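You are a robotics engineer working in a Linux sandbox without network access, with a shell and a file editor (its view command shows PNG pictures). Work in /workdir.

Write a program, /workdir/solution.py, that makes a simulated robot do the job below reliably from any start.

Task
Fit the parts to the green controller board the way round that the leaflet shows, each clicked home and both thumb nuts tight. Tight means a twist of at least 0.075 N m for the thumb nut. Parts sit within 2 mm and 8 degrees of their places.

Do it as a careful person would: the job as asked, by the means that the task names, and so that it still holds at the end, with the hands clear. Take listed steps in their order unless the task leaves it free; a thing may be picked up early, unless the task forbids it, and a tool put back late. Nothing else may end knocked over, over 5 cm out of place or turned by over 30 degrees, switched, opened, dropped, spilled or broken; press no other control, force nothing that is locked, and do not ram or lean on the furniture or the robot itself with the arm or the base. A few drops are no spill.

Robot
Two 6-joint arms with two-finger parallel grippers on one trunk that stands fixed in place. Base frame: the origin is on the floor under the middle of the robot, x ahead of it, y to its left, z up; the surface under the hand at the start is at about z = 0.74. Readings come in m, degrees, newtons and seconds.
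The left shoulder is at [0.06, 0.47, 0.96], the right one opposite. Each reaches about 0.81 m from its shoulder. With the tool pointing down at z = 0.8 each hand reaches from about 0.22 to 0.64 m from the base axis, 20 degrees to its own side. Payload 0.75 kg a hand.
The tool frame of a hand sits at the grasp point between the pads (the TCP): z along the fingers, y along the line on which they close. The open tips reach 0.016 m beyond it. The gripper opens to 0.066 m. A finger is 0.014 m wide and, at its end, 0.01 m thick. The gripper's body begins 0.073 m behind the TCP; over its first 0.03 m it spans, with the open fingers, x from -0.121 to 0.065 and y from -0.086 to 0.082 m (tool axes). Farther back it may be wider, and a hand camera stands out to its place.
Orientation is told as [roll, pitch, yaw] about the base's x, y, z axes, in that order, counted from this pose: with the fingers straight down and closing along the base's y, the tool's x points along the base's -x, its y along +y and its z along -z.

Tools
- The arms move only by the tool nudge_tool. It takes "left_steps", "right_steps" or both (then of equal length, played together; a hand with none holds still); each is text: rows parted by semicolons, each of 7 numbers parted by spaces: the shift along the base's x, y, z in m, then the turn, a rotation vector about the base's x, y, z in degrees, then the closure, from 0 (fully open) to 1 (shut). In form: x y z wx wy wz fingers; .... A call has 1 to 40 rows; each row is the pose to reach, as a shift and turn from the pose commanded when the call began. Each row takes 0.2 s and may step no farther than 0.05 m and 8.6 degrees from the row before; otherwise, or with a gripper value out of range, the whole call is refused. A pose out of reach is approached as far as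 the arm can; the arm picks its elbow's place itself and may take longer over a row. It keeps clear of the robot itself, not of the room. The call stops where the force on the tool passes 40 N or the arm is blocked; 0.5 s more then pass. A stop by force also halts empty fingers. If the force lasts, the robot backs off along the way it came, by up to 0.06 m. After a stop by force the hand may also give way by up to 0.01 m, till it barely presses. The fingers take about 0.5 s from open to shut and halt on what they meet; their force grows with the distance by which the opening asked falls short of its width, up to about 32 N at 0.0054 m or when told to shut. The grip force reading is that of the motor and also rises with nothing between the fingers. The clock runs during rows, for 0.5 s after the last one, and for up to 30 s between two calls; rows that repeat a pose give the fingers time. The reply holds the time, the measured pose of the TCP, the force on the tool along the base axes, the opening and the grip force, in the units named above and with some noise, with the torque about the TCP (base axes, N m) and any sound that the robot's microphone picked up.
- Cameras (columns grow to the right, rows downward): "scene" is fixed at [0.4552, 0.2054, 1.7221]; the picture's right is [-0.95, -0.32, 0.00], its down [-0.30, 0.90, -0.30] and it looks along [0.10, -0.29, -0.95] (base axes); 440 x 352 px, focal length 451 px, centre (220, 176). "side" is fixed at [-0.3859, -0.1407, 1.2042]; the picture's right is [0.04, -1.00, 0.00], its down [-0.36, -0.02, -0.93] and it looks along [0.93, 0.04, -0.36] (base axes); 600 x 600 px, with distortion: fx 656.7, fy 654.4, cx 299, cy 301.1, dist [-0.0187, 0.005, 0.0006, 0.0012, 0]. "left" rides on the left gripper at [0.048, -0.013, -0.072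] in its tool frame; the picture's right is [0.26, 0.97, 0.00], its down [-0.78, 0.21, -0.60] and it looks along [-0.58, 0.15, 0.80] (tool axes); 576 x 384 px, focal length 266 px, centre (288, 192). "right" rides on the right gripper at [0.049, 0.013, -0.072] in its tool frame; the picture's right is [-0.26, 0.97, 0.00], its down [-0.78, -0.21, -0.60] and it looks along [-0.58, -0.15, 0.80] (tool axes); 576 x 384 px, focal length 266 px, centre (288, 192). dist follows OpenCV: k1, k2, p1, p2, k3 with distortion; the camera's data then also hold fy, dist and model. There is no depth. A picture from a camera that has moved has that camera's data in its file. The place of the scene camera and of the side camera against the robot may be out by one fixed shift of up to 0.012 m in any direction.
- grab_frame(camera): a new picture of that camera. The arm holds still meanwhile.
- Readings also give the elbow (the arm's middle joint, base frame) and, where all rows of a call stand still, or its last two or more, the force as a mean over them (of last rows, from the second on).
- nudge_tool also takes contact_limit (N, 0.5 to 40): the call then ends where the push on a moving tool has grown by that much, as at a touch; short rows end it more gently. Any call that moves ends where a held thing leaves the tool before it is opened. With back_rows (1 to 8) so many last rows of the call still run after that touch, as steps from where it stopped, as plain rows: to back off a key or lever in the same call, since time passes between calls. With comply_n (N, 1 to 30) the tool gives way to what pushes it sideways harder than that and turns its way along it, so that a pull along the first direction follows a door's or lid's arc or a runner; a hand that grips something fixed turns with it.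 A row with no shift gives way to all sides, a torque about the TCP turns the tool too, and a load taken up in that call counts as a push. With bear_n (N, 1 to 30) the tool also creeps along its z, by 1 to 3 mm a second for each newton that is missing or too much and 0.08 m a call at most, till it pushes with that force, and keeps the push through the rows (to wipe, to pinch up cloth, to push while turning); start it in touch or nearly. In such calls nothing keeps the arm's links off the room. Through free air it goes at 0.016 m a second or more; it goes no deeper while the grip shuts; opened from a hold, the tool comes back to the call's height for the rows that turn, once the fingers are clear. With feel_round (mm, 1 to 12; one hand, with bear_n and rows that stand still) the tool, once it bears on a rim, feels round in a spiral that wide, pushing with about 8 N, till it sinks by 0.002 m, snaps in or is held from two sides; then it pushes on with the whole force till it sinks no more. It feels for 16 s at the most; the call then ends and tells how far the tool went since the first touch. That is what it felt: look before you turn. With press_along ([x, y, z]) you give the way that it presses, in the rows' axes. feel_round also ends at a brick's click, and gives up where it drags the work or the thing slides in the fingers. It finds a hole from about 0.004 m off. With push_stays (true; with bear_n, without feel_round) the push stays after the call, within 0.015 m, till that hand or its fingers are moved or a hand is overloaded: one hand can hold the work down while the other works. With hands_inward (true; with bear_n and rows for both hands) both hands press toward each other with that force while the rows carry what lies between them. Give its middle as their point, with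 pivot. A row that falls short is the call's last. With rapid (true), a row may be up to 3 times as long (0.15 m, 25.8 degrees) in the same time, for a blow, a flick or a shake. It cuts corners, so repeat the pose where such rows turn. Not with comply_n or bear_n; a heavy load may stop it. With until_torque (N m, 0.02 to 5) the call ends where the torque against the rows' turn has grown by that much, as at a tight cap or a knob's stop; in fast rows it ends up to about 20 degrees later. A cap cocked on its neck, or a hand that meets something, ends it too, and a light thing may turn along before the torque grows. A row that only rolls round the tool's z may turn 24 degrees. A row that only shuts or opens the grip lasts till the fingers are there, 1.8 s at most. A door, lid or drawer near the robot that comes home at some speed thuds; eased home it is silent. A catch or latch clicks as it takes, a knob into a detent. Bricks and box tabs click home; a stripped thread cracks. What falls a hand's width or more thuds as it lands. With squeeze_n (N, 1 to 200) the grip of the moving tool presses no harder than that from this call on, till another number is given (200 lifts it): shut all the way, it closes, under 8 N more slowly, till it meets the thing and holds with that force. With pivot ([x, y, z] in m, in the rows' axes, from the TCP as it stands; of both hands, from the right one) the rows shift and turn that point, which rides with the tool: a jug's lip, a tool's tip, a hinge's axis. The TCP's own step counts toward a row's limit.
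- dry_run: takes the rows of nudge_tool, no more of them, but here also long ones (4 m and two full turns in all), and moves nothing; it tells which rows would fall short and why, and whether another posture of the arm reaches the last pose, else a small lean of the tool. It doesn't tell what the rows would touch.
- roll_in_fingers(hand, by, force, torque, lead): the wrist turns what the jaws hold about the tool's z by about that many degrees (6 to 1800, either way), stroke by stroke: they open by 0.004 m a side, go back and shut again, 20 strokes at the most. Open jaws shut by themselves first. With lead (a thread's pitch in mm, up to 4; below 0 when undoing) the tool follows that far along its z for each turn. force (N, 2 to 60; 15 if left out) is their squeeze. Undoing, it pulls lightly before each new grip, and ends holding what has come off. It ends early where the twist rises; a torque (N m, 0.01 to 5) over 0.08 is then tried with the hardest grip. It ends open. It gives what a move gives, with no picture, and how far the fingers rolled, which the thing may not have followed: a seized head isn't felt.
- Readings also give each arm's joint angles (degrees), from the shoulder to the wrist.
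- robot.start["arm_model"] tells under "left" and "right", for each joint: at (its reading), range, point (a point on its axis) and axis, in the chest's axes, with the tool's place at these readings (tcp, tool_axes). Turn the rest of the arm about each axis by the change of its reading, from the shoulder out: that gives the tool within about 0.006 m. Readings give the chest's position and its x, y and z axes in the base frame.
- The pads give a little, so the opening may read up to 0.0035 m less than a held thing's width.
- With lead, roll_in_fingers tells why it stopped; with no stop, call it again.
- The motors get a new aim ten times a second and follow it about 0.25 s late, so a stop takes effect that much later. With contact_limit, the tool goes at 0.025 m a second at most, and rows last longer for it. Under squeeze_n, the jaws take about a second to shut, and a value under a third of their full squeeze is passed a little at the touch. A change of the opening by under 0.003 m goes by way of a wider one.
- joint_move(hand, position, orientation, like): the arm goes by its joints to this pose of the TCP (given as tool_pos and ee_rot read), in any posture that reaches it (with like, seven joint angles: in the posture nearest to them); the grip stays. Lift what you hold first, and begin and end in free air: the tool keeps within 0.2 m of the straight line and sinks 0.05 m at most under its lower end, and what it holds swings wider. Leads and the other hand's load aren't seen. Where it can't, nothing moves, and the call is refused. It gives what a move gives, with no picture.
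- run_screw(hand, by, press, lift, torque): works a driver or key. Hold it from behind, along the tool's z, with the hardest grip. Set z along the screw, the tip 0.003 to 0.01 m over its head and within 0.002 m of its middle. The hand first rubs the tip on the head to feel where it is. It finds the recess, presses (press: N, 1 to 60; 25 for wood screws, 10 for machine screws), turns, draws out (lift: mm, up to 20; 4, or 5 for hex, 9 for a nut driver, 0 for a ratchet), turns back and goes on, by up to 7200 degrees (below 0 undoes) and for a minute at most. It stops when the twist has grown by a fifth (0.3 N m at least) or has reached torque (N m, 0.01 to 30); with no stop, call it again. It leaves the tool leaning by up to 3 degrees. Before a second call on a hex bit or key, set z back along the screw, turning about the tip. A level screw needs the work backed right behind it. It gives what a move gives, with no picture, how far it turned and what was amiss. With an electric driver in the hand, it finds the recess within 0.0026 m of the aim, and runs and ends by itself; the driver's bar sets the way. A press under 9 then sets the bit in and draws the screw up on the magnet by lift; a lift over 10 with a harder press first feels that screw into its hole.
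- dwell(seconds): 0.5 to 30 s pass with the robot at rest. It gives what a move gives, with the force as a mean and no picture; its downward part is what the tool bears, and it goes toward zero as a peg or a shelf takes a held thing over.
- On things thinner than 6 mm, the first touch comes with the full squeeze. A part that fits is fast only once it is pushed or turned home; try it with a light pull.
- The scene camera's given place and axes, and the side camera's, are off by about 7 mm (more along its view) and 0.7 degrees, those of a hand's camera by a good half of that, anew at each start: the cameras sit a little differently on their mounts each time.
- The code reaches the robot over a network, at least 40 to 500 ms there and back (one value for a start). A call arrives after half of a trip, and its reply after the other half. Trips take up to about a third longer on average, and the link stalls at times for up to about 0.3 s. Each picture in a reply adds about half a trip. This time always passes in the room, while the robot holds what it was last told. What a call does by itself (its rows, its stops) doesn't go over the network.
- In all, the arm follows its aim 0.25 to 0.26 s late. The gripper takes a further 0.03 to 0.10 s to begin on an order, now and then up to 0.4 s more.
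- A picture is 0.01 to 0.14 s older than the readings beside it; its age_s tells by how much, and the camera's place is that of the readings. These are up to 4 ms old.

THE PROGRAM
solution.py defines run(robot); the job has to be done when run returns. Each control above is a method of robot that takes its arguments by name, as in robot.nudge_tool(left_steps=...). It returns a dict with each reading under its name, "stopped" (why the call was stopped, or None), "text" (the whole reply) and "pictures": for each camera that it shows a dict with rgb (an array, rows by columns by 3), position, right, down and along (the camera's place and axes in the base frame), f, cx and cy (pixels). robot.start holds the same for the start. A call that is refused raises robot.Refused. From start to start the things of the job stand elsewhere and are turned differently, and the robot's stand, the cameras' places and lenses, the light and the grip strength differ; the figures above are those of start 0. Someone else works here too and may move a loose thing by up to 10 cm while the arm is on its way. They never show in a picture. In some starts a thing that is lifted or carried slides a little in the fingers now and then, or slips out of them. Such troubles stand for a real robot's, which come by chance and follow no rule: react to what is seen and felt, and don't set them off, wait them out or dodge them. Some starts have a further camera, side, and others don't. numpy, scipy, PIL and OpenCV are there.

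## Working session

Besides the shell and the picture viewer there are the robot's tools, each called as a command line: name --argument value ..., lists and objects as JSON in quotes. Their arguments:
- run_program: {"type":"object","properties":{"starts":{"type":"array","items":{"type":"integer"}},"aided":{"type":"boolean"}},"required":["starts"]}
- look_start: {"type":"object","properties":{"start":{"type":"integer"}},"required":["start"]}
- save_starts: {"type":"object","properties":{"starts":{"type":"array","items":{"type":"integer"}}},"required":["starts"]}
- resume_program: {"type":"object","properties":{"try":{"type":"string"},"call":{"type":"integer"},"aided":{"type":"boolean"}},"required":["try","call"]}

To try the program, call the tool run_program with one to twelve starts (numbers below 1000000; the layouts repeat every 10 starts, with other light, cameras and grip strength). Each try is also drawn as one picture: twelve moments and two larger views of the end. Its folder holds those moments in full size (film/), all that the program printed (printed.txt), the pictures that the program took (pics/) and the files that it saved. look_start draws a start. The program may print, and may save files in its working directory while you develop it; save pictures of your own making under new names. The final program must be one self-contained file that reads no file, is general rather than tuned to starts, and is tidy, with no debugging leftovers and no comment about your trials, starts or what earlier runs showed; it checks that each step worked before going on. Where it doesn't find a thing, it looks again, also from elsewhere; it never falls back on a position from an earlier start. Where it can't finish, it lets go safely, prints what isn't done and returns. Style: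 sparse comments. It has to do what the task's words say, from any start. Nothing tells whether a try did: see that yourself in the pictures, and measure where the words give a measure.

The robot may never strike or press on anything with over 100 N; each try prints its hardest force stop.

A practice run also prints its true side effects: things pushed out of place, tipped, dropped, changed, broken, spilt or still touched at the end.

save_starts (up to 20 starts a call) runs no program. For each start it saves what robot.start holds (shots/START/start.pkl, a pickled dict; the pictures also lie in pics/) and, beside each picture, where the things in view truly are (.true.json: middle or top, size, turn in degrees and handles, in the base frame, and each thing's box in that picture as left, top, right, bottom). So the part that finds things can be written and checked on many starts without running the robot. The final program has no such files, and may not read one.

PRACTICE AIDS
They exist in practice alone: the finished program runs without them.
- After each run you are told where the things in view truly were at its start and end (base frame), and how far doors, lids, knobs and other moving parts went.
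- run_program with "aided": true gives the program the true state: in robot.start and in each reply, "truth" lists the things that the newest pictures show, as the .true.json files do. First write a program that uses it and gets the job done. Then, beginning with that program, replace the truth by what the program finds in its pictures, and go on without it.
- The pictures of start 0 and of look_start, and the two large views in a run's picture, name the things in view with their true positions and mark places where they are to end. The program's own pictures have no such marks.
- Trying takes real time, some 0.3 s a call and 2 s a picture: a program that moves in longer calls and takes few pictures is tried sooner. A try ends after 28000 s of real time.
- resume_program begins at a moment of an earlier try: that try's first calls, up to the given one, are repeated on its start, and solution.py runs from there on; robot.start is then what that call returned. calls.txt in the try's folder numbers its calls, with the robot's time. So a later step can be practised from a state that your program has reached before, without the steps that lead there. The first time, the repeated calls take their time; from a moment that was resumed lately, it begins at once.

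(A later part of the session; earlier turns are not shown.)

```bash
cd /workdir; cat src/work.py
```

```text
from plan import *

TIGHT = 0.09  # N m
THREAD = 2050  # a nut can't be down before it has turned this far
ALL_ROUND = [dict(spins=spins, slant=42) for spins in ((-150, -120, -90), (-30, 0, 30), (90, 120, 150))]
ASIDE = [(0, 0), (-1.7, 0), (1.7, 0), (0, -1.2), (0, 1.2)]


def note(*things):
    pass


def tag(text):
    pass


def found(match, shape, share):
    return match.share > share and match.score > 0.04 * shape.radius ** 2


def in_place(part, view):
    match = best_shift(part.shape, part.T, close_ups(part.shape, part.T, [view], 8), level_grid(6, 0.2))
    note('  placed', match.score / part.shape.radius ** 2, match.share, (inv(part.T) @ match.T)[:2, 3])
    return match.share > 0.25 and norm(match.T - part.T) < (4.5 if part.name == 'nut' else 2.4)


def triangulated(shape, T, views):
    """The pose that suits all the views, the last of them most; they also tell the error in its height."""
    T = refine(shape, T, close_ups(shape, T, views), level_grid(3, 0.1), steps=(3,)).T
    rows, wanted = [(0, 0, 1)], [0]
    for view, doubt in zip(views[::-1], (0.22, 0.35, 0.45)):
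        sight = view.camera[:3, 3] - apply(T, shape.centre)
        seen = best_shift(shape, T, close_ups(shape, T, [view]), level_grid(4, 0.1)).T
        rows += list(np.c_[np.eye(2), -sight[:2] / sight[2]] / doubt)
        wanted += list((seen - T)[:2, 3] / doubt)
    return shifted(T, np.linalg.lstsq(np.array(rows), wanted, rcond=None)[0].clip(-3, 3))


def squared(held, grasp, shape):
    """A part's pose in the tool's frame once the pads have centred it and turned it parallel."""
    ideal = inv(grasp.hold)
    centre = apply(ideal, shape.centre)
    pitched = turned(ideal, centre, rotvec(held @ grasp.hold) * (0, 1, 0))
    return shifted(pitched, (apply(held, shape.centre) - centre) * (1, 0, 1))


def load_shift(hand, view):
    """How far the held part is from its assumed place, in the one direction that the camera can tell, or None."""
    load = hand.load
    way = np.cross((0, 1, 0), load.centre - hand.mount[:3, 3])
    way /= norm(way)
    patch = Patch(view, hand.mount, load.centre, load.shape.radius + 7, load.shape.radius / 45)
    match = best_shift(load.shape, load.T, [patch], level_grid(5, 0.1) @ (way, (0, 0.3, 0), (0, 0, 0)))
    shift = (match.T - load.T)[:3, 3] @ way
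    note('  hand', match.score, match.share, shift)
    return shift * way if match.share > 0.22 and abs(shift) < 4.8 else None


class Handler(Planner):
    """Picks parts up and puts them down."""

    def inspect(self, part):
        """Look at a loose part and its neighbours from close by; from all round if it may have fallen over."""
        hands = [hand for hand in self.hands if hand.sightings]
        hands.sort(key=lambda hand: max(norm(part.centre - SHOULDER[hand.side]), 650) + 30 * (hand is self.helper))
        tag('inspect ' + part.name)
        if self.doubted(part):
            self.upset.add(part.name)
        upset = part.name in self.upset
        views = [self.look_at(hands[0], part.centre, 135, **way) for way in (ALL_ROUND if upset else [{}])]
        views = [view.without([BEAM, self.leaflet]) for view in views if view]
        if not views:
            return []
        T = search_fallen(part.shape, part.T, views, TABLE).T if upset else part.T
        if tilt(T) < 15 and T[2, 3] < TABLE + 8:
            match = search(part.shape, pose(None, (*T[:2, 3], TABLE)), views, 10)[0]
        else:
            match = refine(part.shape, T, close_ups(part.shape, T, views), level_grid(2, 0.1))
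        note('inspect', part.name, match.score, match.share, untwist(inv(part.T) @ match.T)[[0, 1, 5]], tilt(match.T), apply(match.T, part.shape.centre))
        seen = found(match, part.shape, 0.35 if tilt(match.T) < 1 else 0.42)
        if seen:
            # From so close, an unsure part has to stand comparison with all the other kinds again.
            part.T, part.score = match.T, np.inf if part.sure or upset else 0
        else:
            self.doubt(part)
        self.observe(views[-1:], 0.3)
        if not (seen and any(other.name == part.name and part.clashes(other) for other in self.loose)):
            raise Setback('the %s is not where it was' % part.name)
        part.score, part.share, part.sure = match.score, match.share, True
        self.enter(part)
        return views

    def opening(self, part, T, least):
        """A width at which the fingers pass between a part and its neighbours."""
        gap = self.gauge(part, table=False)

        def room(width):
            points = np.vstack([apply(lifted(T, height), finger_points(width)) for height in (0, 8)])
            return min(gap(points), (width - least) / 2, 6.5) - width / 1000

        return max(np.arange(min(least + 5, OPEN - 1), OPEN, 2), key=room)

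    def sight(self, hand, part, views):
        """Check on a part that the hand is about to grip, and add the picture to the views of it."""
        view = hand.look().without([BEAM, self.leaflet])
        match = refine(part.shape, part.T, close_ups(part.shape, part.T, [view], 8), level_grid(6, 0.2))
        change = untwist(inv(part.T) @ match.T)
        note('  sight', match.score, match.share, change[[0, 1, 5]])
        if not found(match, part.shape, 0.28) or norm(change[:2]) > 5.5 or abs(change[5]) > 9:
            self.doubt(part)
            raise Setback('the %s is not where it was' % part.name)
        part.T = match.T
        views.append(view)
        return triangulated(part.shape, part.T, views)

    def pick(self, part, plan, views):
        hand, grasp = plan.hand, plan.grasp
        hold = inv(part.T) @ plan.start @ grasp.hold
        views = [view for view in views if view.hand is hand]
        width = self.opening(part, part.T @ hold, grasp.width)
        tag('hover ' + part.name)
        hand.grip(width)
        self.travel(hand, lifted(part.T @ hold, 35))
        T = self.sight(hand, part, views)
        tag('down ' + part.name)
        error = hand.descend(T @ hold, 1.4)
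        note('  down', error, T[2, 3] - TABLE)
        if norm(error) > (3 if plan.final else 5):
            raise Setback('the fingers did not get round the %s' % part.name)
        T = self.sight(hand, part, views)
        tag('shut ' + part.name)
        hand.grip(0)
        note('  width', hand.width - grasp.width, T[2, 3] - TABLE, heading((inv(part.T) @ plan.start)[:3, 0]))
        hand.load = Part(part.name, squared(inv(hand.tool) @ T @ hold @ inv(grasp.hold), grasp, part.shape))
        shift = load_shift(hand, hand.look())
        seen = shift is not None and norm(shift) < 3
        if not (seen and -2.8 < hand.width - grasp.width < 0.1 if plan.final else hand.width > 6):
            part.T, hand.load = part.T @ hold @ inv(grasp.hold), None
            hand.grip(width)
            raise Setback('the grip on the %s failed' % part.name)
        self.loose.remove(part)
        if seen:
            hand.load.T = shifted(hand.load.T, shift)
        else:
            self.upset.add(part.name)
        self.lift(hand)

    def bring(self, hand, place, most=np.inf):
        """Carry the held part to well above a place and see how far it has slid; returns the view from there."""
        tag('carry')
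        self.travel(hand, hand.pose_at(self.raised(hand, place @ inv(hand.load.T), CARRY)))
        tag('over ' + hand.load.name)
        view = hand.look()
        shift, down = load_shift(hand, view), -hand.tool[2, :3] * (1, 0, 1)
        if (np.inf if shift is None else norm(shift)) > most:
            raise Setback('the %s is out of place in the fingers' % hand.load.name)
        if shift is None:
            return view
        if norm(shift) > 0.6 and shift @ down > 0.12 * norm(shift):
            slide = down * min(shift @ shift / (shift @ down), 6)
            shift = slide + shift * (1 - slide @ shift / (shift @ shift))
            note('SLID', norm(slide))
        hand.load.T = shifted(hand.load.T, shift)
        return view

    def release(self, hand, T, spare):
        part = Part(hand.load.name, T)
        hand.rest()
        hand.load = None
        hand.grip(hand.width + spare)
        return part

    def set_down(self, hand, place):
        tag('stage')
        self.bring(hand, place)
        note('  set down', hand.descend(lifted(place @ inv(hand.load.T), 1), 3))
        hand.glide(lifted(place @ inv(hand.load.T), -1.5))
        part = self.release(hand, place, 14)
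        self.loose.append(part)
        if part.fallen:
            self.lose(part)
        hand.rise(30)

    def put_back(self, hand):
        """Leave the held part on a free spot of the table."""
        part = Part(hand.load.name, hand.tool @ hand.load.T)
        held = Choice(0, Grasp(inv(hand.load.T), hand.width + 3, 0), part.T)
        plan = self.staging(part, hand, [held], [Choice(grasp.cost, grasp, None) for grasp in grasps(part.name)])
        if plan.cost == np.inf:
            raise Setback('there is no room to put the %s down' % part.name)
        self.set_down(hand, plan.goal)


class Fitter(Handler):
    """Fits parts to the board."""

    def seat_seen(self, view, seat):
        """A seat's pose as the board's print shows it from here."""
        marks = register(view, self.board, 2)
        local = seat if marks is None else view.camera @ inv(marks[0]) @ inv(self.board) @ seat
        note('  board', marks and len(marks[1][0]), untwist(inv(seat) @ local))
        return local if norm((local - seat)[:3, 3]) < 3 else seat

    def push(self, hand, T, force):
        """Push down towards T, harder step by step, until something snaps or the force is reached."""
        for more in (0, 5, 5, 5, 5, 5, 5):
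            if hand.snapped or hand.force[2] > force:
                break
            hand.glide(T, push=more)
            note('   ', more, (hand.tool - T)[:3, 3] @ self.board[:3, :3], hand.force[2], hand.snapped)

    def insert(self, hand, seat):
        """Bring the held part into its socket or onto its stud; after a miss, aim a little aside."""
        name, fit = hand.load.name, FITS[hand.load.name]
        for aside in ASIDE:
            place = self.seat_seen(self.bring(hand, seat, 1.2 if any(aside) else 5), seat)
            T = place @ inv(hand.load.T)
            aim, hand.snapped = shifted(T, rz(heading(T[:3, 1]) - 90)[:, :2] @ aside), False
            note('  over', hand.descend(lifted(aim, fit.depth + 1.5)), aside)
            tag('push ' + name)
            hand.glide(lifted(aim, fit.depth - 3), 0.4)
            note('    in', (hand.tool - T)[:3, 3] @ self.board[:3, :3], hand.force[2])
            self.push(hand, aim, 9 if name == 'nut' else 18)
            if self.on_thread(hand) if name == 'nut' else hand.snapped or (hand.tool - T)[2, 3] < 3.7:
                return self.release(hand, place, 8)
            note('MISS')
            hand.rest()
            hand.line(lifted(aim, 30))
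        self.upset.add(name)
        raise Setback('the %s did not go in' % name)

    def on_thread(self, hand):
        """Give the nut a first turn and try it with a light pull."""
        start = hand.tool[2, 3]
        hand.spin(min(hand.aim[5] + 100, self.spin_room(hand, hand.aim)[1]))
        hand.rest()
        for _ in range(6):
            hand.rise(3)
            note('    pull', hand.tool[2, 3] - start, hand.force[2])
            if hand.tool[2, 3] - start > 2.5:
                return False
            if hand.force[2] < -13:
                return True
        return False

    def spin_room(self, hand, q):
        """The widest range of the wrist's roll in which the gripper keeps clear of everything."""
        gap, rolls = self.gauge(), np.arange(-150, 151, 10)
        runs = ndimage.label([self.room(gap, hand.pose_at(np.r_[q[:5], roll]), BODY) > 8 for roll in rolls])[0]
        if runs.astype(bool).sum() < 4:
            raise Setback('there is no room to turn the nut')
        return rolls[runs == np.bincount(runs)[1:].argmax() + 1][[0, -1]]

    def take_nut(self, hand, T, roll):
        """Let go of the nut, roll the wrist back and grip it anew."""
        hand.grip(25)
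        hand.spin(roll)
        if norm((T - hand.tool)[:3, 3] * (0.9, 0.9, 1)) > 1.7:
            hand.line(lifted(T, 30))
            note('  centre', hand.descend(T))
            hand.rest()
        hand.grip(0)
        note('   grip', hand.width, (hand.tool - T)[:3, 3])
        if not 13 < hand.width < 18:
            raise Setback('the fingers missed the nut')

    def tighten(self, hand, nut):
        """Run the nut down stroke by stroke, until it stands up to more than the twist asked for."""
        tag('tighten')
        for lean in np.arange(0, 7, 1.5):
            T = tool_pose(apply(nut.T, (0, 0, 6 + lean / 6)), heading(hand.outward(nut.centre)), lean)
            q = hand.solve(T @ pose(None, (0, 0, -13.6)))
            if q[2] > 42:
                break
        first, last = self.spin_room(hand, q)
        T = hand.pose_at(np.r_[q[:5], first]) @ pose(None, (-0.5, 0, 0))
        note('  strokes', lean, q, first, last)
        hand.grip(25)
        self.travel(hand, lifted(T, 30))
        tight = False
        for _ in range(int(3300 / (last - first)) + 2):
            self.take_nut(hand, T, first)
            if tight:
                # A stop on torque turns the wrist back a little, so the last stroke is a plain one.
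                hand.spin(min(first + 150, last))
                break
            if nut.turned + last - first < THREAD:
                hand.spin(last)
            elif hand.meets_twist(last, TIGHT):
                tight = nut.turned > THREAD and hand.aim[5] - first < 60
                hand.rest()
            nut.turned += hand.aim[5] - first
            note('     ', nut.turned, tight, hand.aim[5], hand.reply[hand.side + '_ft_torque'][2])
        hand.grip(25)
        hand.rise(30)
        return tight

    def press(self, hand, part):
        """Press a part home with the fingertips."""
        tag('press ' + part.name)
        gap = self.gauge(part)
        choice = min((self.choose(hand, gap, part.shape, part.T, grasp) for grasp in presses(part.name)), key=cost_of)
        if choice.cost == np.inf:
            raise Setback('there is no room to press the %s home' % part.name)
        T = choice.place @ choice.grasp.hold
        self.travel(hand, lifted(T, 35))
        hand.grip(choice.grasp.width)
        hand.snapped = False
        note('  press', 180 - tilt(T), hand.descend(lifted(T, 5), 1.3))
        hand.glide(lifted(T, 1), 0.4)
        self.push(hand, T, 26)
        hand.line(lifted(T, 30))
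        return hand.snapped

    def calibrate_helper(self):
        hand = self.helper
        tag('helper')
        x = 40 * np.sign(apply(inv(self.board), SHOULDER[hand.side])[0])
        board = None
        for spins in ((120, 150), (-30, 0, 30), (-120, -150), (-90, 90)):
            view = self.look_at(hand, apply(self.board, (x, -10, 0)), 200, spins=spins)
            if view is None:
                continue
            if board is None:
                seen = spot_board(view)[1]
                seen = seen if seen[:3, 0] @ self.board[:3, 0] > 0 else seen @ pose(rz(180))
            marks = register(view, seen if board is None else board, 12 if board is None else 8)
            note('helper', marks and len(marks[1][0]))
            if marks:
                hand.sightings.append((view.joints, marks[1]))
                board = calibrate(hand, seen if board is None else board, True)
        if board is None:
            raise Setback('the second hand could not see the board')
        self.join_frames(board)

    def join_frames(self, board):
        """Find both waists' errors from where each arm sees the board."""
        def apart(turns):
            A, B = (turned(T, SHOULDER[hand.side], (0, 0, turn))
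                    for T, hand, turn in zip((self.board, board), (self.main, self.helper), turns))
            return np.r_[untwist(inv(A) @ B)[[0, 1, 5]] / (2, 2, 0.3), turns / 2]

        turns = least_squares(apart, np.zeros(2)).x
        note('waists', turns, apart(turns)[:3] * (2, 2, 0.3))
        self.main.offsets[0] += turns[0]
        self.helper.offsets[0] += turns[1]
        change = turned(pose(), SHOULDER[self.main.side], (0, 0, turns[0]))
        self.board, self.leaflet = change @ self.board, (change @ self.leaflet[0], *self.leaflet[1:])
        self.ground = [apply(change, (*point, 0))[:2] for point in self.ground]
        for part in self.loose + self.fitted:
            part.T = change @ part.T

    def fetch(self, step):
        """Move a loose part one stage on: to a better spot on the table, or onto its seat."""
        seat = self.board @ pose(None, step[1:])
        plan, part = min(((self.plan(part, seat), part) for part in self.seek(step.name)),
                         key=lambda pair: pair[0].cost + 6 * self.doubted(pair[1]))
        if plan.hand is self.helper and not self.helper.sightings:
            return self.calibrate_helper()
        views = self.inspect(part)
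        plan = self.plan(part, seat)
        if plan.cost == np.inf:
            for other in self.loose:
                if not other.sure and other.share < 0.5 and other.distance(part.centre) < 120:
                    self.doubt(other)
            plan = self.plan(part, seat)
        note('plan', step.name, plan.hand.side, plan.final, plan.cost, plan.grasp and lean_of(plan.grasp.hold), part.centre)
        if plan.cost == np.inf:
            self.doubts.append(copy(part))
            raise Setback('the %s is out of reach' % step.name)
        if not plan.hand.sightings:
            return self.calibrate_helper()
        self.pick(part, plan, views)
        if not plan.final:
            return self.set_down(plan.hand, plan.goal)
        part = self.placed[step] = self.insert(plan.hand, plan.goal)
        plan.hand.rise(30)
        part.home = plan.hand.snapped and step.name != 'nut'

    def finish(self, step):
        """Tighten a placed nut or press a part home. One that is off its seat or won't go home counts as loose again."""
        part, nut = self.placed[step], step.name == 'nut'
        part.tries += 1
        tag('left ' + part.name)
        view = self.look_at(self.main, part.centre, 135)
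        if view and not in_place(part, view) or part.tries > 3 and not nut:
            note('ASTRAY')
            self.upset.add(step.name)
            self.loose.append(self.placed.pop(step))
        else:
            part.home = (self.tighten if nut else self.press)(self.main, part)

    def free_hand(self):
        """Get the working hand up and empty, whatever it was doing."""
        hand = self.active
        if hand is None:
            return
        tag('free')
        if hand.load:
            hand.grip(0)
        elif hand.closure == 1 and hand.width > 6:
            hand.grip(hand.width + 9)
        self.lift(hand)
        if hand.load and hand.width > 6:
            self.put_back(hand)
        elif hand.load:
            note('LOST')
            part, hand.load = Part(hand.load.name, hand.tool @ hand.load.T), None
            self.lose(part)
            self.upset.add(part.name)
            hand.grip(OPEN)
            self.search_board(part.name)

    def done(self, step):
        return step in self.placed and self.placed[step].home

    def fit(self, step):
        """Work on one step until it is done or has gone wrong too often."""
        self.failures, self.doubts = [], []
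        note('STEP', STEPS.index(step), step.name)
        for _ in range(14):
            try:
                self.free_hand()
                (self.finish if step in self.placed else self.fetch)(step)
            except Exception as setback:
                note('SETBACK', setback)
                self.failures.append(self.trying)
            if self.done(step):
                return

    def withdraw(self):
        for _ in range(4):
            try:
                self.free_hand()
                if self.active:
                    self.park(self.active)
                return
            except Setback as setback:
                note('SETBACK', setback)
                self.failures.append(self.trying)
        print('The hand could not be cleared.')

    def work(self):
        self.wake()
        self.find_board()
        note(self.main.side, self.main.offsets, self.main.mount_shift, self.board[:3, 3], heading(self.board[:3, 0]))
        tag('survey')
        self.survey()
        note(' '.join('%s:%d' % (p.name[:3], p.score) for p in self.loose))
        display = next(step for step in STEPS if step.name == 'display')
        for step in STEPS * 3:
            if not self.done(step) and (step.name != 'nut' or self.done(display)):
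                self.fit(step)


def run(robot):
    fitter = Fitter(robot)
    try:
        fitter.work()
    except Setback as setback:
        print('Stopped: %s.' % setback)
    finally:
        fitter.withdraw()
    missing = ['%s at (%d, %d)' % step[:3] for step in STEPS if not fitter.done(step)]
    print('Not done: %s.' % ', '.join(missing) if missing else 'All parts are home and both nuts are tight.')
```

```bash
cd /workdir; cat src/hand.py src/scene.py
```

```text
from board import *

OPEN = 66.0
JOINT_RANGE = np.array([[-120, -60, 22, -85, 14, -170], [120, 69, 160, 85, 122, 170]])
STIFFNESS = np.array([3, 6, 6, 1, 3, 0.5])  # N m a degree


class Setback(Exception):
    """A step did not work as planned."""


class Hand:
    """One arm with its gripper and camera. Poses are true ones, unless called command or reading."""

    def __init__(self, robot, side):
        self.robot, self.side, self.reply = robot, side, robot.start
        self.offsets, self.mount_shift, self.sightings = np.zeros(6), np.zeros(6), []
        self.closure, self.way, self.load, self.snapped = 0.0, np.ones(6), None, False
        self.take_stock()

    def take_stock(self):
        self.command, self.aim = self.reading, self.joints

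    @property
    def reading(self):
        turn = Rotation.from_euler('xyz', self.reply[self.side + '_ee_rot'], degrees=True).as_matrix()
        return pose(turn @ DOWN, np.array(self.reply[self.side + '_tool_pos']) * 1000)

    @property
    def joints(self):
        return inverse(self.side, self.reading)

    @property
    def tool(self):
        return self.pose_at(self.joints)

    @property
    def mount(self):
        return remount(self.side, self.mount_shift)

    @property
    def width(self):
        return self.reply[self.side + '_gripper_width'] * 1000

    @property
    def force(self):
        return np.array(self.reply.get(self.side + '_mean force', self.reply[self.side + '_force']))

    def call(self, control, **arguments):
        """Use a control, and keep track of whether a part was last heard to snap in or to pop out."""
        try:
            self.reply = getattr(self.robot, control)(**arguments)
        except self.robot.Refused as refusal:
            raise Setback(refusal) from None
        for line in re.findall('^heard.*', self.reply['text'], re.MULTILINE):
            for sound in re.findall('snap|click|pop', line):
                self.snapped = sound != 'pop'

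    def pose_at(self, q):
        return forward(self.side, q + self.offsets)

    def solve(self, T):
        return inverse(self.side, T) - self.offsets

    def reaches(self, T):
        q = self.solve(T)
        return ((q > JOINT_RANGE[0]) & (q < JOINT_RANGE[1])).all(-1)

    def outward(self, point):
        d = (point - SHOULDER[self.side]) * (1, 1, 0)
        return d / norm(d)

    def lead(self, q):
        """How far each joint's command must lead it to overcome friction on the way to q."""
        self.way = np.where(np.abs(q - self.aim) > (0.05, 0.02, 0.3, 0.1, 0.05, 0.1), np.sign(q - self.aim), self.way)
        self.aim = q
        span = norm((forward(self.side, q)[:3, 3] - SHOULDER[self.side])[:2])
        return np.where(self.way > 0, (0.12, -0.25, 0.1, 0.15, 0.15, 0.15),
                        (-0.12, -min(0.3 + 0.0045 * span, 2.9), -0.65, -0.15, -0.2, -0.15))

    def rows(self, commands):
        return [np.r_[(T - self.command)[:3, 3] / 1000, rotvec(T @ inv(self.command)), self.closure] for T in commands]

    def steps(self, rows):
        return {self.side + '_steps': ';'.join(' '.join('%.6f' % v for v in row) for row in rows)}

    def passes(self, aims):
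        """Whether the robot would go through these joint aims without meeting its own frame."""
        way = [q for a, b in zip([self.aim] + aims, aims) for q in np.linspace(a, b, 40 // len(aims) + 1)[1:]]
        rows = self.rows([forward(self.side, q) for q in way])
        for before, row in zip(rows, rows[1:]):
            if norm(row[3:6] - before[3:6]) > 180:
                row[3:6] *= 1 - 360 / norm(row[3:6])
        return not re.search('body|no clear posture', self.robot.dry_run(**self.steps(rows))['text'])

    def send(self, commands, **options):
        for first in range(0, len(commands), 40):
            batch = commands[first:first + 40]
            self.call('nudge_tool', **self.steps(self.rows(batch)), **options)
            self.command = batch[-1]
            if self.reply['stopped'] or 'out of reach' in self.reply['text']:
                reason = self.reply['stopped'] or 'out of reach'
                self.jump(self.joints)
                raise Setback('the arm stopped short: %s' % reason)

    def jump(self, q):
        """Go by the robot's own joint move, which also tells exactly where the command is."""
        command = forward(self.side, q)
        angles = Rotation.from_matrix(command[:3, :3] @ DOWN).as_euler('xyz', degrees=True)
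        self.take_stock()
        self.call('joint_move', hand=self.side, position=list(command[:3, 3] / 1000), orientation=list(angles))
        self.take_stock()
        if self.reply['stopped']:
            raise Setback('the arm stopped short: %s' % self.reply['stopped'])
        self.command = command

    def sweep(self, aims, hold=0, **options):
        """Turn the joints through the aims."""
        commands, a = [], inverse(self.side, self.command)
        for q in aims:
            b = q + self.lead(q)
            fine = [forward(self.side, joints) for joints in np.linspace(a, b, 11)]
            steps = np.array([untwist(inv(A) @ B) for A, B in zip(fine, fine[1:])])
            count = int(10 * max(norm(steps[:, :3], axis=1).max() / 42, norm(steps[:, 3:], axis=1).max() / 8)) + 1
            commands += [forward(self.side, joints) for joints in np.linspace(a, b, count + 1)[1:]]
            a = b
        self.send(commands + commands[-1:] * hold, **options)

    def straight(self, A, B, pace=15):
        """Joint aims along the straight way from pose A to pose B."""
        shift, turn = (B - A)[:3, 3], rotvec(B @ inv(A))
        count = int(max(norm(shift) / pace, norm(turn) / 6)) + 1
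        shares = np.r_[[0.1 / count] if norm(shift) > 8 else [], np.arange(1, count + 1) / count]
        return [self.solve(pose(rotation(turn * s) @ A[:3, :3], A[:3, 3] + shift * s)) for s in shares]

    def line(self, T, pace=15, **options):
        self.sweep(self.straight(self.pose_at(self.aim), T, pace), **options)

    def rise(self, height):
        self.line(lifted(self.pose_at(self.aim), height))

    def glide(self, T, gain=0.0, push=0.0):
        """Go on to T with the lead that the joints have now, and push down with push newtons more.

        The waist and elbow stick in a descent, so the other joints make up the tool's error, by gain.
        """
        J, free, trim = jacobian(self.side, self.aim)[:3], [1, 3, 4], np.zeros(6)
        error = (self.pose_at(self.aim) - self.tool)[:3, 3]
        trim[free] = np.linalg.solve(J[:, free].T @ J[:, free] + 0.3 * np.eye(3), J[:, free].T @ error)
        trim = gain * trim.clip(-1.5, 1.5) - np.degrees(J[2]) / 1000 * push / STIFFNESS
        start, q = inverse(self.side, self.command), self.solve(T)
        change, self.aim = q - self.aim + trim, q
        self.send([forward(self.side, start + share * change) for share in (0.5, 1, 1)])

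    def descend(self, T, tolerance=1.1, tries=3):
        """Come down on T in steady strokes, each joint's friction taken up first; returns what is missing."""
        for again in range(tries):
            if again:
                self.line(lifted(T, 30))
            self.sweep([self.solve(lifted(T, height)) + (0, 0, -bend, 0, bend, 0)
                        for height, bend in ((37, 2), (31, 0.5), (23, 0))], hold=1)
            for height, gain in ((14, 1), (6, 0.6), (0, 0.5)):
                self.glide(lifted(T, height), gain)
            error = (T - self.tool)[:3, 3]
            if norm(error * (1, 1, 0.5)) < tolerance:
                break
        return error

    def rest(self):
        """Move the command to the middle of the joints' friction, so that the arm stops creeping."""
        q = self.joints
        sag = (0, 0.0023 * norm((self.tool[:3, 3] - SHOULDER[self.side])[:2]), 0.28, 0, 0, 0)
        self.send([forward(self.side, a) for a in np.linspace(inverse(self.side, self.command), q - sag, 4)[1:]])
        self.aim = q

    def spin(self, angle, **options):
        """Roll the wrist alone to this angle."""
        start = inverse(self.side, self.command)
        rolls = np.linspace(start[5], angle, int(abs(angle - start[5]) / 22) + 2)[1:]
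        for batch in np.array_split(rolls, int(abs(angle - start[5]) / 165) + 1):
            self.send([forward(self.side, np.r_[start[:5], roll]) for roll in batch], **options)
        self.aim = np.r_[self.aim[:5], angle]

    def meets_twist(self, angle, torque):
        """Roll the wrist towards this angle; true if it is stopped by that torque."""
        try:
            self.spin(angle, until_torque=torque)
        except Setback as stop:
            if 'torque' not in str(stop):
                raise
            return True
        return False

    def grip(self, width, **options):
        self.closure = float(np.clip(1 - width / OPEN, 0, 1))
        self.send([self.command] * 3, **options)

    def look(self):
        return View(self, self.robot.grab_frame(camera=self.side)['pictures'][self.side], self.width)
from hand import *

# The leaflet's order, with each part's seat in the board's frame.
Step = namedtuple('Step', 'name x y z')
STEPS = [Step(*step) for step in (
    ('driver', -84, 47, 2.5), ('driver', -44, 47, 2.5), ('driver', -4, 47, 2.5), ('relay', 42, 47, 2.5),
    ('relay', 88, 47, 2.5), ('processor', -72, 2, 2.5), ('radio', -16, 2, 2.5), ('display', 62, -2, 2.5),
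    ('nut', 29, -2, 17), ('nut', 95, -2, 17), ('wide terminal', -82, -48, 0), ('narrow terminal', -34, -48, 0),
    ('fuse', 18, -48, 0), ('knob', 78, -48, 7))]
POSTS = [(step.x, step.y) for step in STEPS if step.name in ('nut', 'knob')]
CARRY, HIGH, BENCH = 845.0, 1060.0, 445.0
LEAFLET_LEAN = rotation((-27, 0, 0))
BEAM = (pose(), (-200, -600, TABLE), (155, 600, 912))
OVERHANG = 198.0  # a part nearer than this may stand under the edge of the robot's beam
BODY = np.vstack([box_skin(*corners, step) for *corners, step in (
    ((-23, -79, -100), (23, 79, -73), 14), ((-121, -38, -130), (65, 38, -73), 14),
    ((40, -23, -70), (58, 23, -62), 16), ((-35, -35, -240), (35, 35, -140), 35))])


@lru_cache(1000)
def finger_points(width):
    ends = np.array([finger(sign, width, 88)[0].reshape(2, 4, 3) for sign in (1, -1)])
    return np.linspace(ends[:, 0], ends[:, 1], 18).reshape(-1, 3)


def near_beam(T):
    return (apply(T, np.vstack([BODY, finger_points(OPEN)])) - BEAM[2])[:, [0, 2]].max(1).min() < 45


class Part:
    def __init__(self, name, T, score=np.inf, share=1.0):
        self.name, self.shape, self.T, self.score, self.share = name, SHAPES[name], T, score, share
        self.sure = share > 0.55 and score > 0.3 * self.shape.radius ** 2
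        self.home, self.tries, self.turned = False, 0, 0

    @property
    def box(self):
        return self.T, self.shape.low, self.shape.high

    @property
    def fallen(self):
        return tilt(self.T) > 1 or self.T[2, 3] > TABLE + 8

    def distance(self, point):
        return self.shape.distance(apply(inv(self.T), [point]))[0]

    def clashes(self, other):
        gap = min(self.distance(other.centre), other.distance(self.centre))
        return gap < (12 if other.name == self.name else 2)

    @property
    def centre(self):
        return apply(self.T, self.shape.centre)


class Scene:
    """What is known of the room, and moves that keep clear of it."""

    def __init__(self, robot):
        self.hands = [Hand(robot, side) for side in ('left', 'right')]
        self.board = self.leaflet = self.active = None
        self.loose, self.placed, self.ground, self.seen = [], {}, [], 0
        self.trying, self.failures, self.doubts, self.upset = pose(), [], [], set()

    @property
    def fitted(self):
        return list(self.placed.values())

    def things(self, skip=None):
        """Boxes round all that stands on the table or the board."""
        posts = [(self.board, (x - 3.5, y - 3.5, 0), (x + 3.5, y + 3.5, 19)) for x, y in POSTS]
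        return [self.leaflet] + posts + [part.box for part in self.loose + self.fitted if part is not skip]

    def boxes(self, skip=None):
        boxes = [(pose(), (-2000, -2000, 0), (2000, 2000, TABLE)), BEAM]
        if self.board is not None:
            boxes += [(self.board, (-120, -78, -30), (120, 78, -18)), (self.board, (-110, -68, -30), (110, 68, 2))]
            boxes += self.things(skip)
        return boxes

    def gauge(self, skip=None, table=True):
        """A function that tells how far some points keep from everything but skip."""
        frames, lows, highs = (np.array(column, float) for column in zip(*self.boxes(skip)[0 if table else 1:]))
        frames = inv(frames)
        turns = frames[:, :3, :3].transpose(1, 0, 2).reshape(-1, 3)
        origins = (frames[:, :3, 3] - (lows + highs) / 2).T[..., None]
        halves = (highs - lows).T[..., None] / 2

        def gap(points):
            off = np.abs((turns @ points.T).reshape(3, len(frames), -1) + origins) - halves
            return (np.sqrt((off.clip(0) ** 2).sum(0)) + off.max(0).clip(None, 0)).min()
        return gap

    def raised(self, hand, T, z):
        U = lifted(T, max(0, z - T[2, 3]))
        for _ in range(60):
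            if hand.reaches(U):
                break
            U = shifted(U, -4 * hand.outward(U[:3, 3]))
        return hand.solve(U)

    def tucked(self, hand, T, z):
        out = hand.outward(T[:3, 3])
        return hand.solve(tool_pose(SHOULDER[hand.side] * (1, 1, 0) + 330 * out + (0, 0, z), heading(out)))

    def route(self, hand, T):
        """Joint aims that take the hand, and what it holds, to T over everything."""
        A, gap = hand.pose_at(hand.aim), self.gauge()
        points = np.vstack([BODY, finger_points(hand.width)])
        if hand.load:
            points = np.vstack([points, apply(hand.load.T, box_skin(*hand.load.box[1:], 12))])
        ends = [hand.aim, hand.solve(T)]
        room = min(12, *(gap(apply(hand.pose_at(q), points)) - 2 for q in ends))
        low = [[]] if min(A[2, 3], T[2, 3]) > CARRY - 5 or np.abs(ends[1] - ends[0])[:5].max() < 4 else []
        over = [[self.raised(hand, U, z) for U in (A, T)] for z in (CARRY, 870, 930, HIGH)]
        around = [[over[1][0], self.tucked(hand, A, z), self.tucked(hand, T, z), over[1][1]] for z in (950, HIGH)]
        for between in low + over + around:
            way = [ends[0], *between, ends[1]]
            poses = [hand.pose_at(q) for a, b in zip(way, way[1:]) for q in np.linspace(a, b, int(max(abs(b - a)) / 3) + 2)]
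            if all(gap(apply(U, points)) > room for U in poses):
                if not any(map(near_beam, poses)) or hand.passes(way[1:]):
                    return way[1:]
        raise Setback('no clear way')

    def travel(self, hand, T):
        if self.active not in (None, hand):
            self.park(self.active)
        self.active, self.trying = hand, T
        way = self.route(hand, T)
        if hand.tool[2, 3] < CARRY - 10 and len(way) > 1:
            hand.line(hand.pose_at(way.pop(0)))
        last = way.pop() if T[2, 3] < CARRY - 10 and len(way) > 1 else None
        eased = [a + share * (b - a) for a, b in zip([hand.aim] + way, way) for share in (0.04, 1)]
        hand.sweep(eased, hold=2 if last is None else 0)
        if last is not None:
            hand.line(T, hold=2)

    def lift(self, hand):
        if hand.tool[2, 3] < CARRY - 10:
            under = hand.load and OVERHANG - apply(hand.tool @ hand.load.T, hand.load.shape.corners)[:, 0].min()
            if under and under > 0:
                hand.line(shifted(hand.tool, (under, 0, 4)), 6)
            hand.line(hand.pose_at(self.raised(hand, hand.tool, CARRY)))

    def perch(self, hand, turn=30, span=220, lean=0):
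        """A pose high over everything, with the arm turned inward."""
        yaw = turn if hand.side == 'right' else -turn
        return tool_pose(SHOULDER[hand.side] * (1, 1, 0) + rz(yaw) @ (span, 0, HIGH), yaw, lean)

    def room(self, gap, T, points):
        """How far the points of a tool at T keep from things and from the sides of the bench."""
        points = apply(T, points)
        if self.board is None:
            return gap(points)
        return min(gap(points), BENCH - np.abs(apply(inv(self.board), points)[:, 0]).max())

    def allowed(self, hand, T):
        """Whether the robot will come down on a pose; close to its own frame it has to be asked."""
        return not near_beam(T) or hand.passes([self.raised(hand, shifted(T, (-6, 0, 0)), z) for z in (HIGH, 930, CARRY, 0)])

    def wariness(self, T):
        """The cost of trying again at a pose where something has gone wrong."""
        return sum(4 * np.exp(-(norm(rotvec(T @ inv(U))) / 20) ** 2) for U in self.failures if norm((T - U)[:2, 3]) < 40)

    def park(self, hand):
        self.active = hand
        self.travel(hand, self.perch(hand))
        self.active = None

    def viewpoint(self, hand, point, distance, spins=range(-150, 151, 30), leans=range(-15, 46, 15), slant=11, floor=0):
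        """A pose from which the hand's camera sees the point at about this slant, clear of the fingers, or None."""
        choices = []
        for lean, spin, aside, stretch in product(leans, spins, (14, 24), (1, 1.2, 1.5, 1.9)):
            R = tool_pose((0, 0, 0), heading(hand.outward(point)), lean)[:3, :3] @ rz(spin)
            sight = ry(-aside)[:, 2]
            T = pose(R, point - R @ (hand.mount[:3, 3] + distance * stretch * sight))
            off = abs(np.degrees(np.arccos(-(R @ sight)[2])) - slant)
            cost = stretch + (max(0, off - 11) / 25) ** 2 + np.abs(hand.solve(T) - hand.aim).max() / 400
            T = lifted(T, max(0, floor - T[2, 3]))
            choices.append((cost + abs(lean) / 200 + self.wariness(T), T))
        gap, points = self.gauge(), np.vstack([BODY, finger_points(OPEN)])
        for _, T in sorted(choices, key=lambda choice: choice[0]):
            sight = np.linspace(point + (0, 0, 40), (T @ hand.mount)[:3, 3], 12)[2:]
            if hand.reaches(T) and self.room(gap, T, points) > 16 and gap(sight) > 14 and self.allowed(hand, T):
                return T
        return None

    def look_at(self, hand, point, distance, **choices):
        T = self.viewpoint(hand, point, distance, **choices)
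        if T is None:
            return None
        self.travel(hand, T)
        return hand.look()
```

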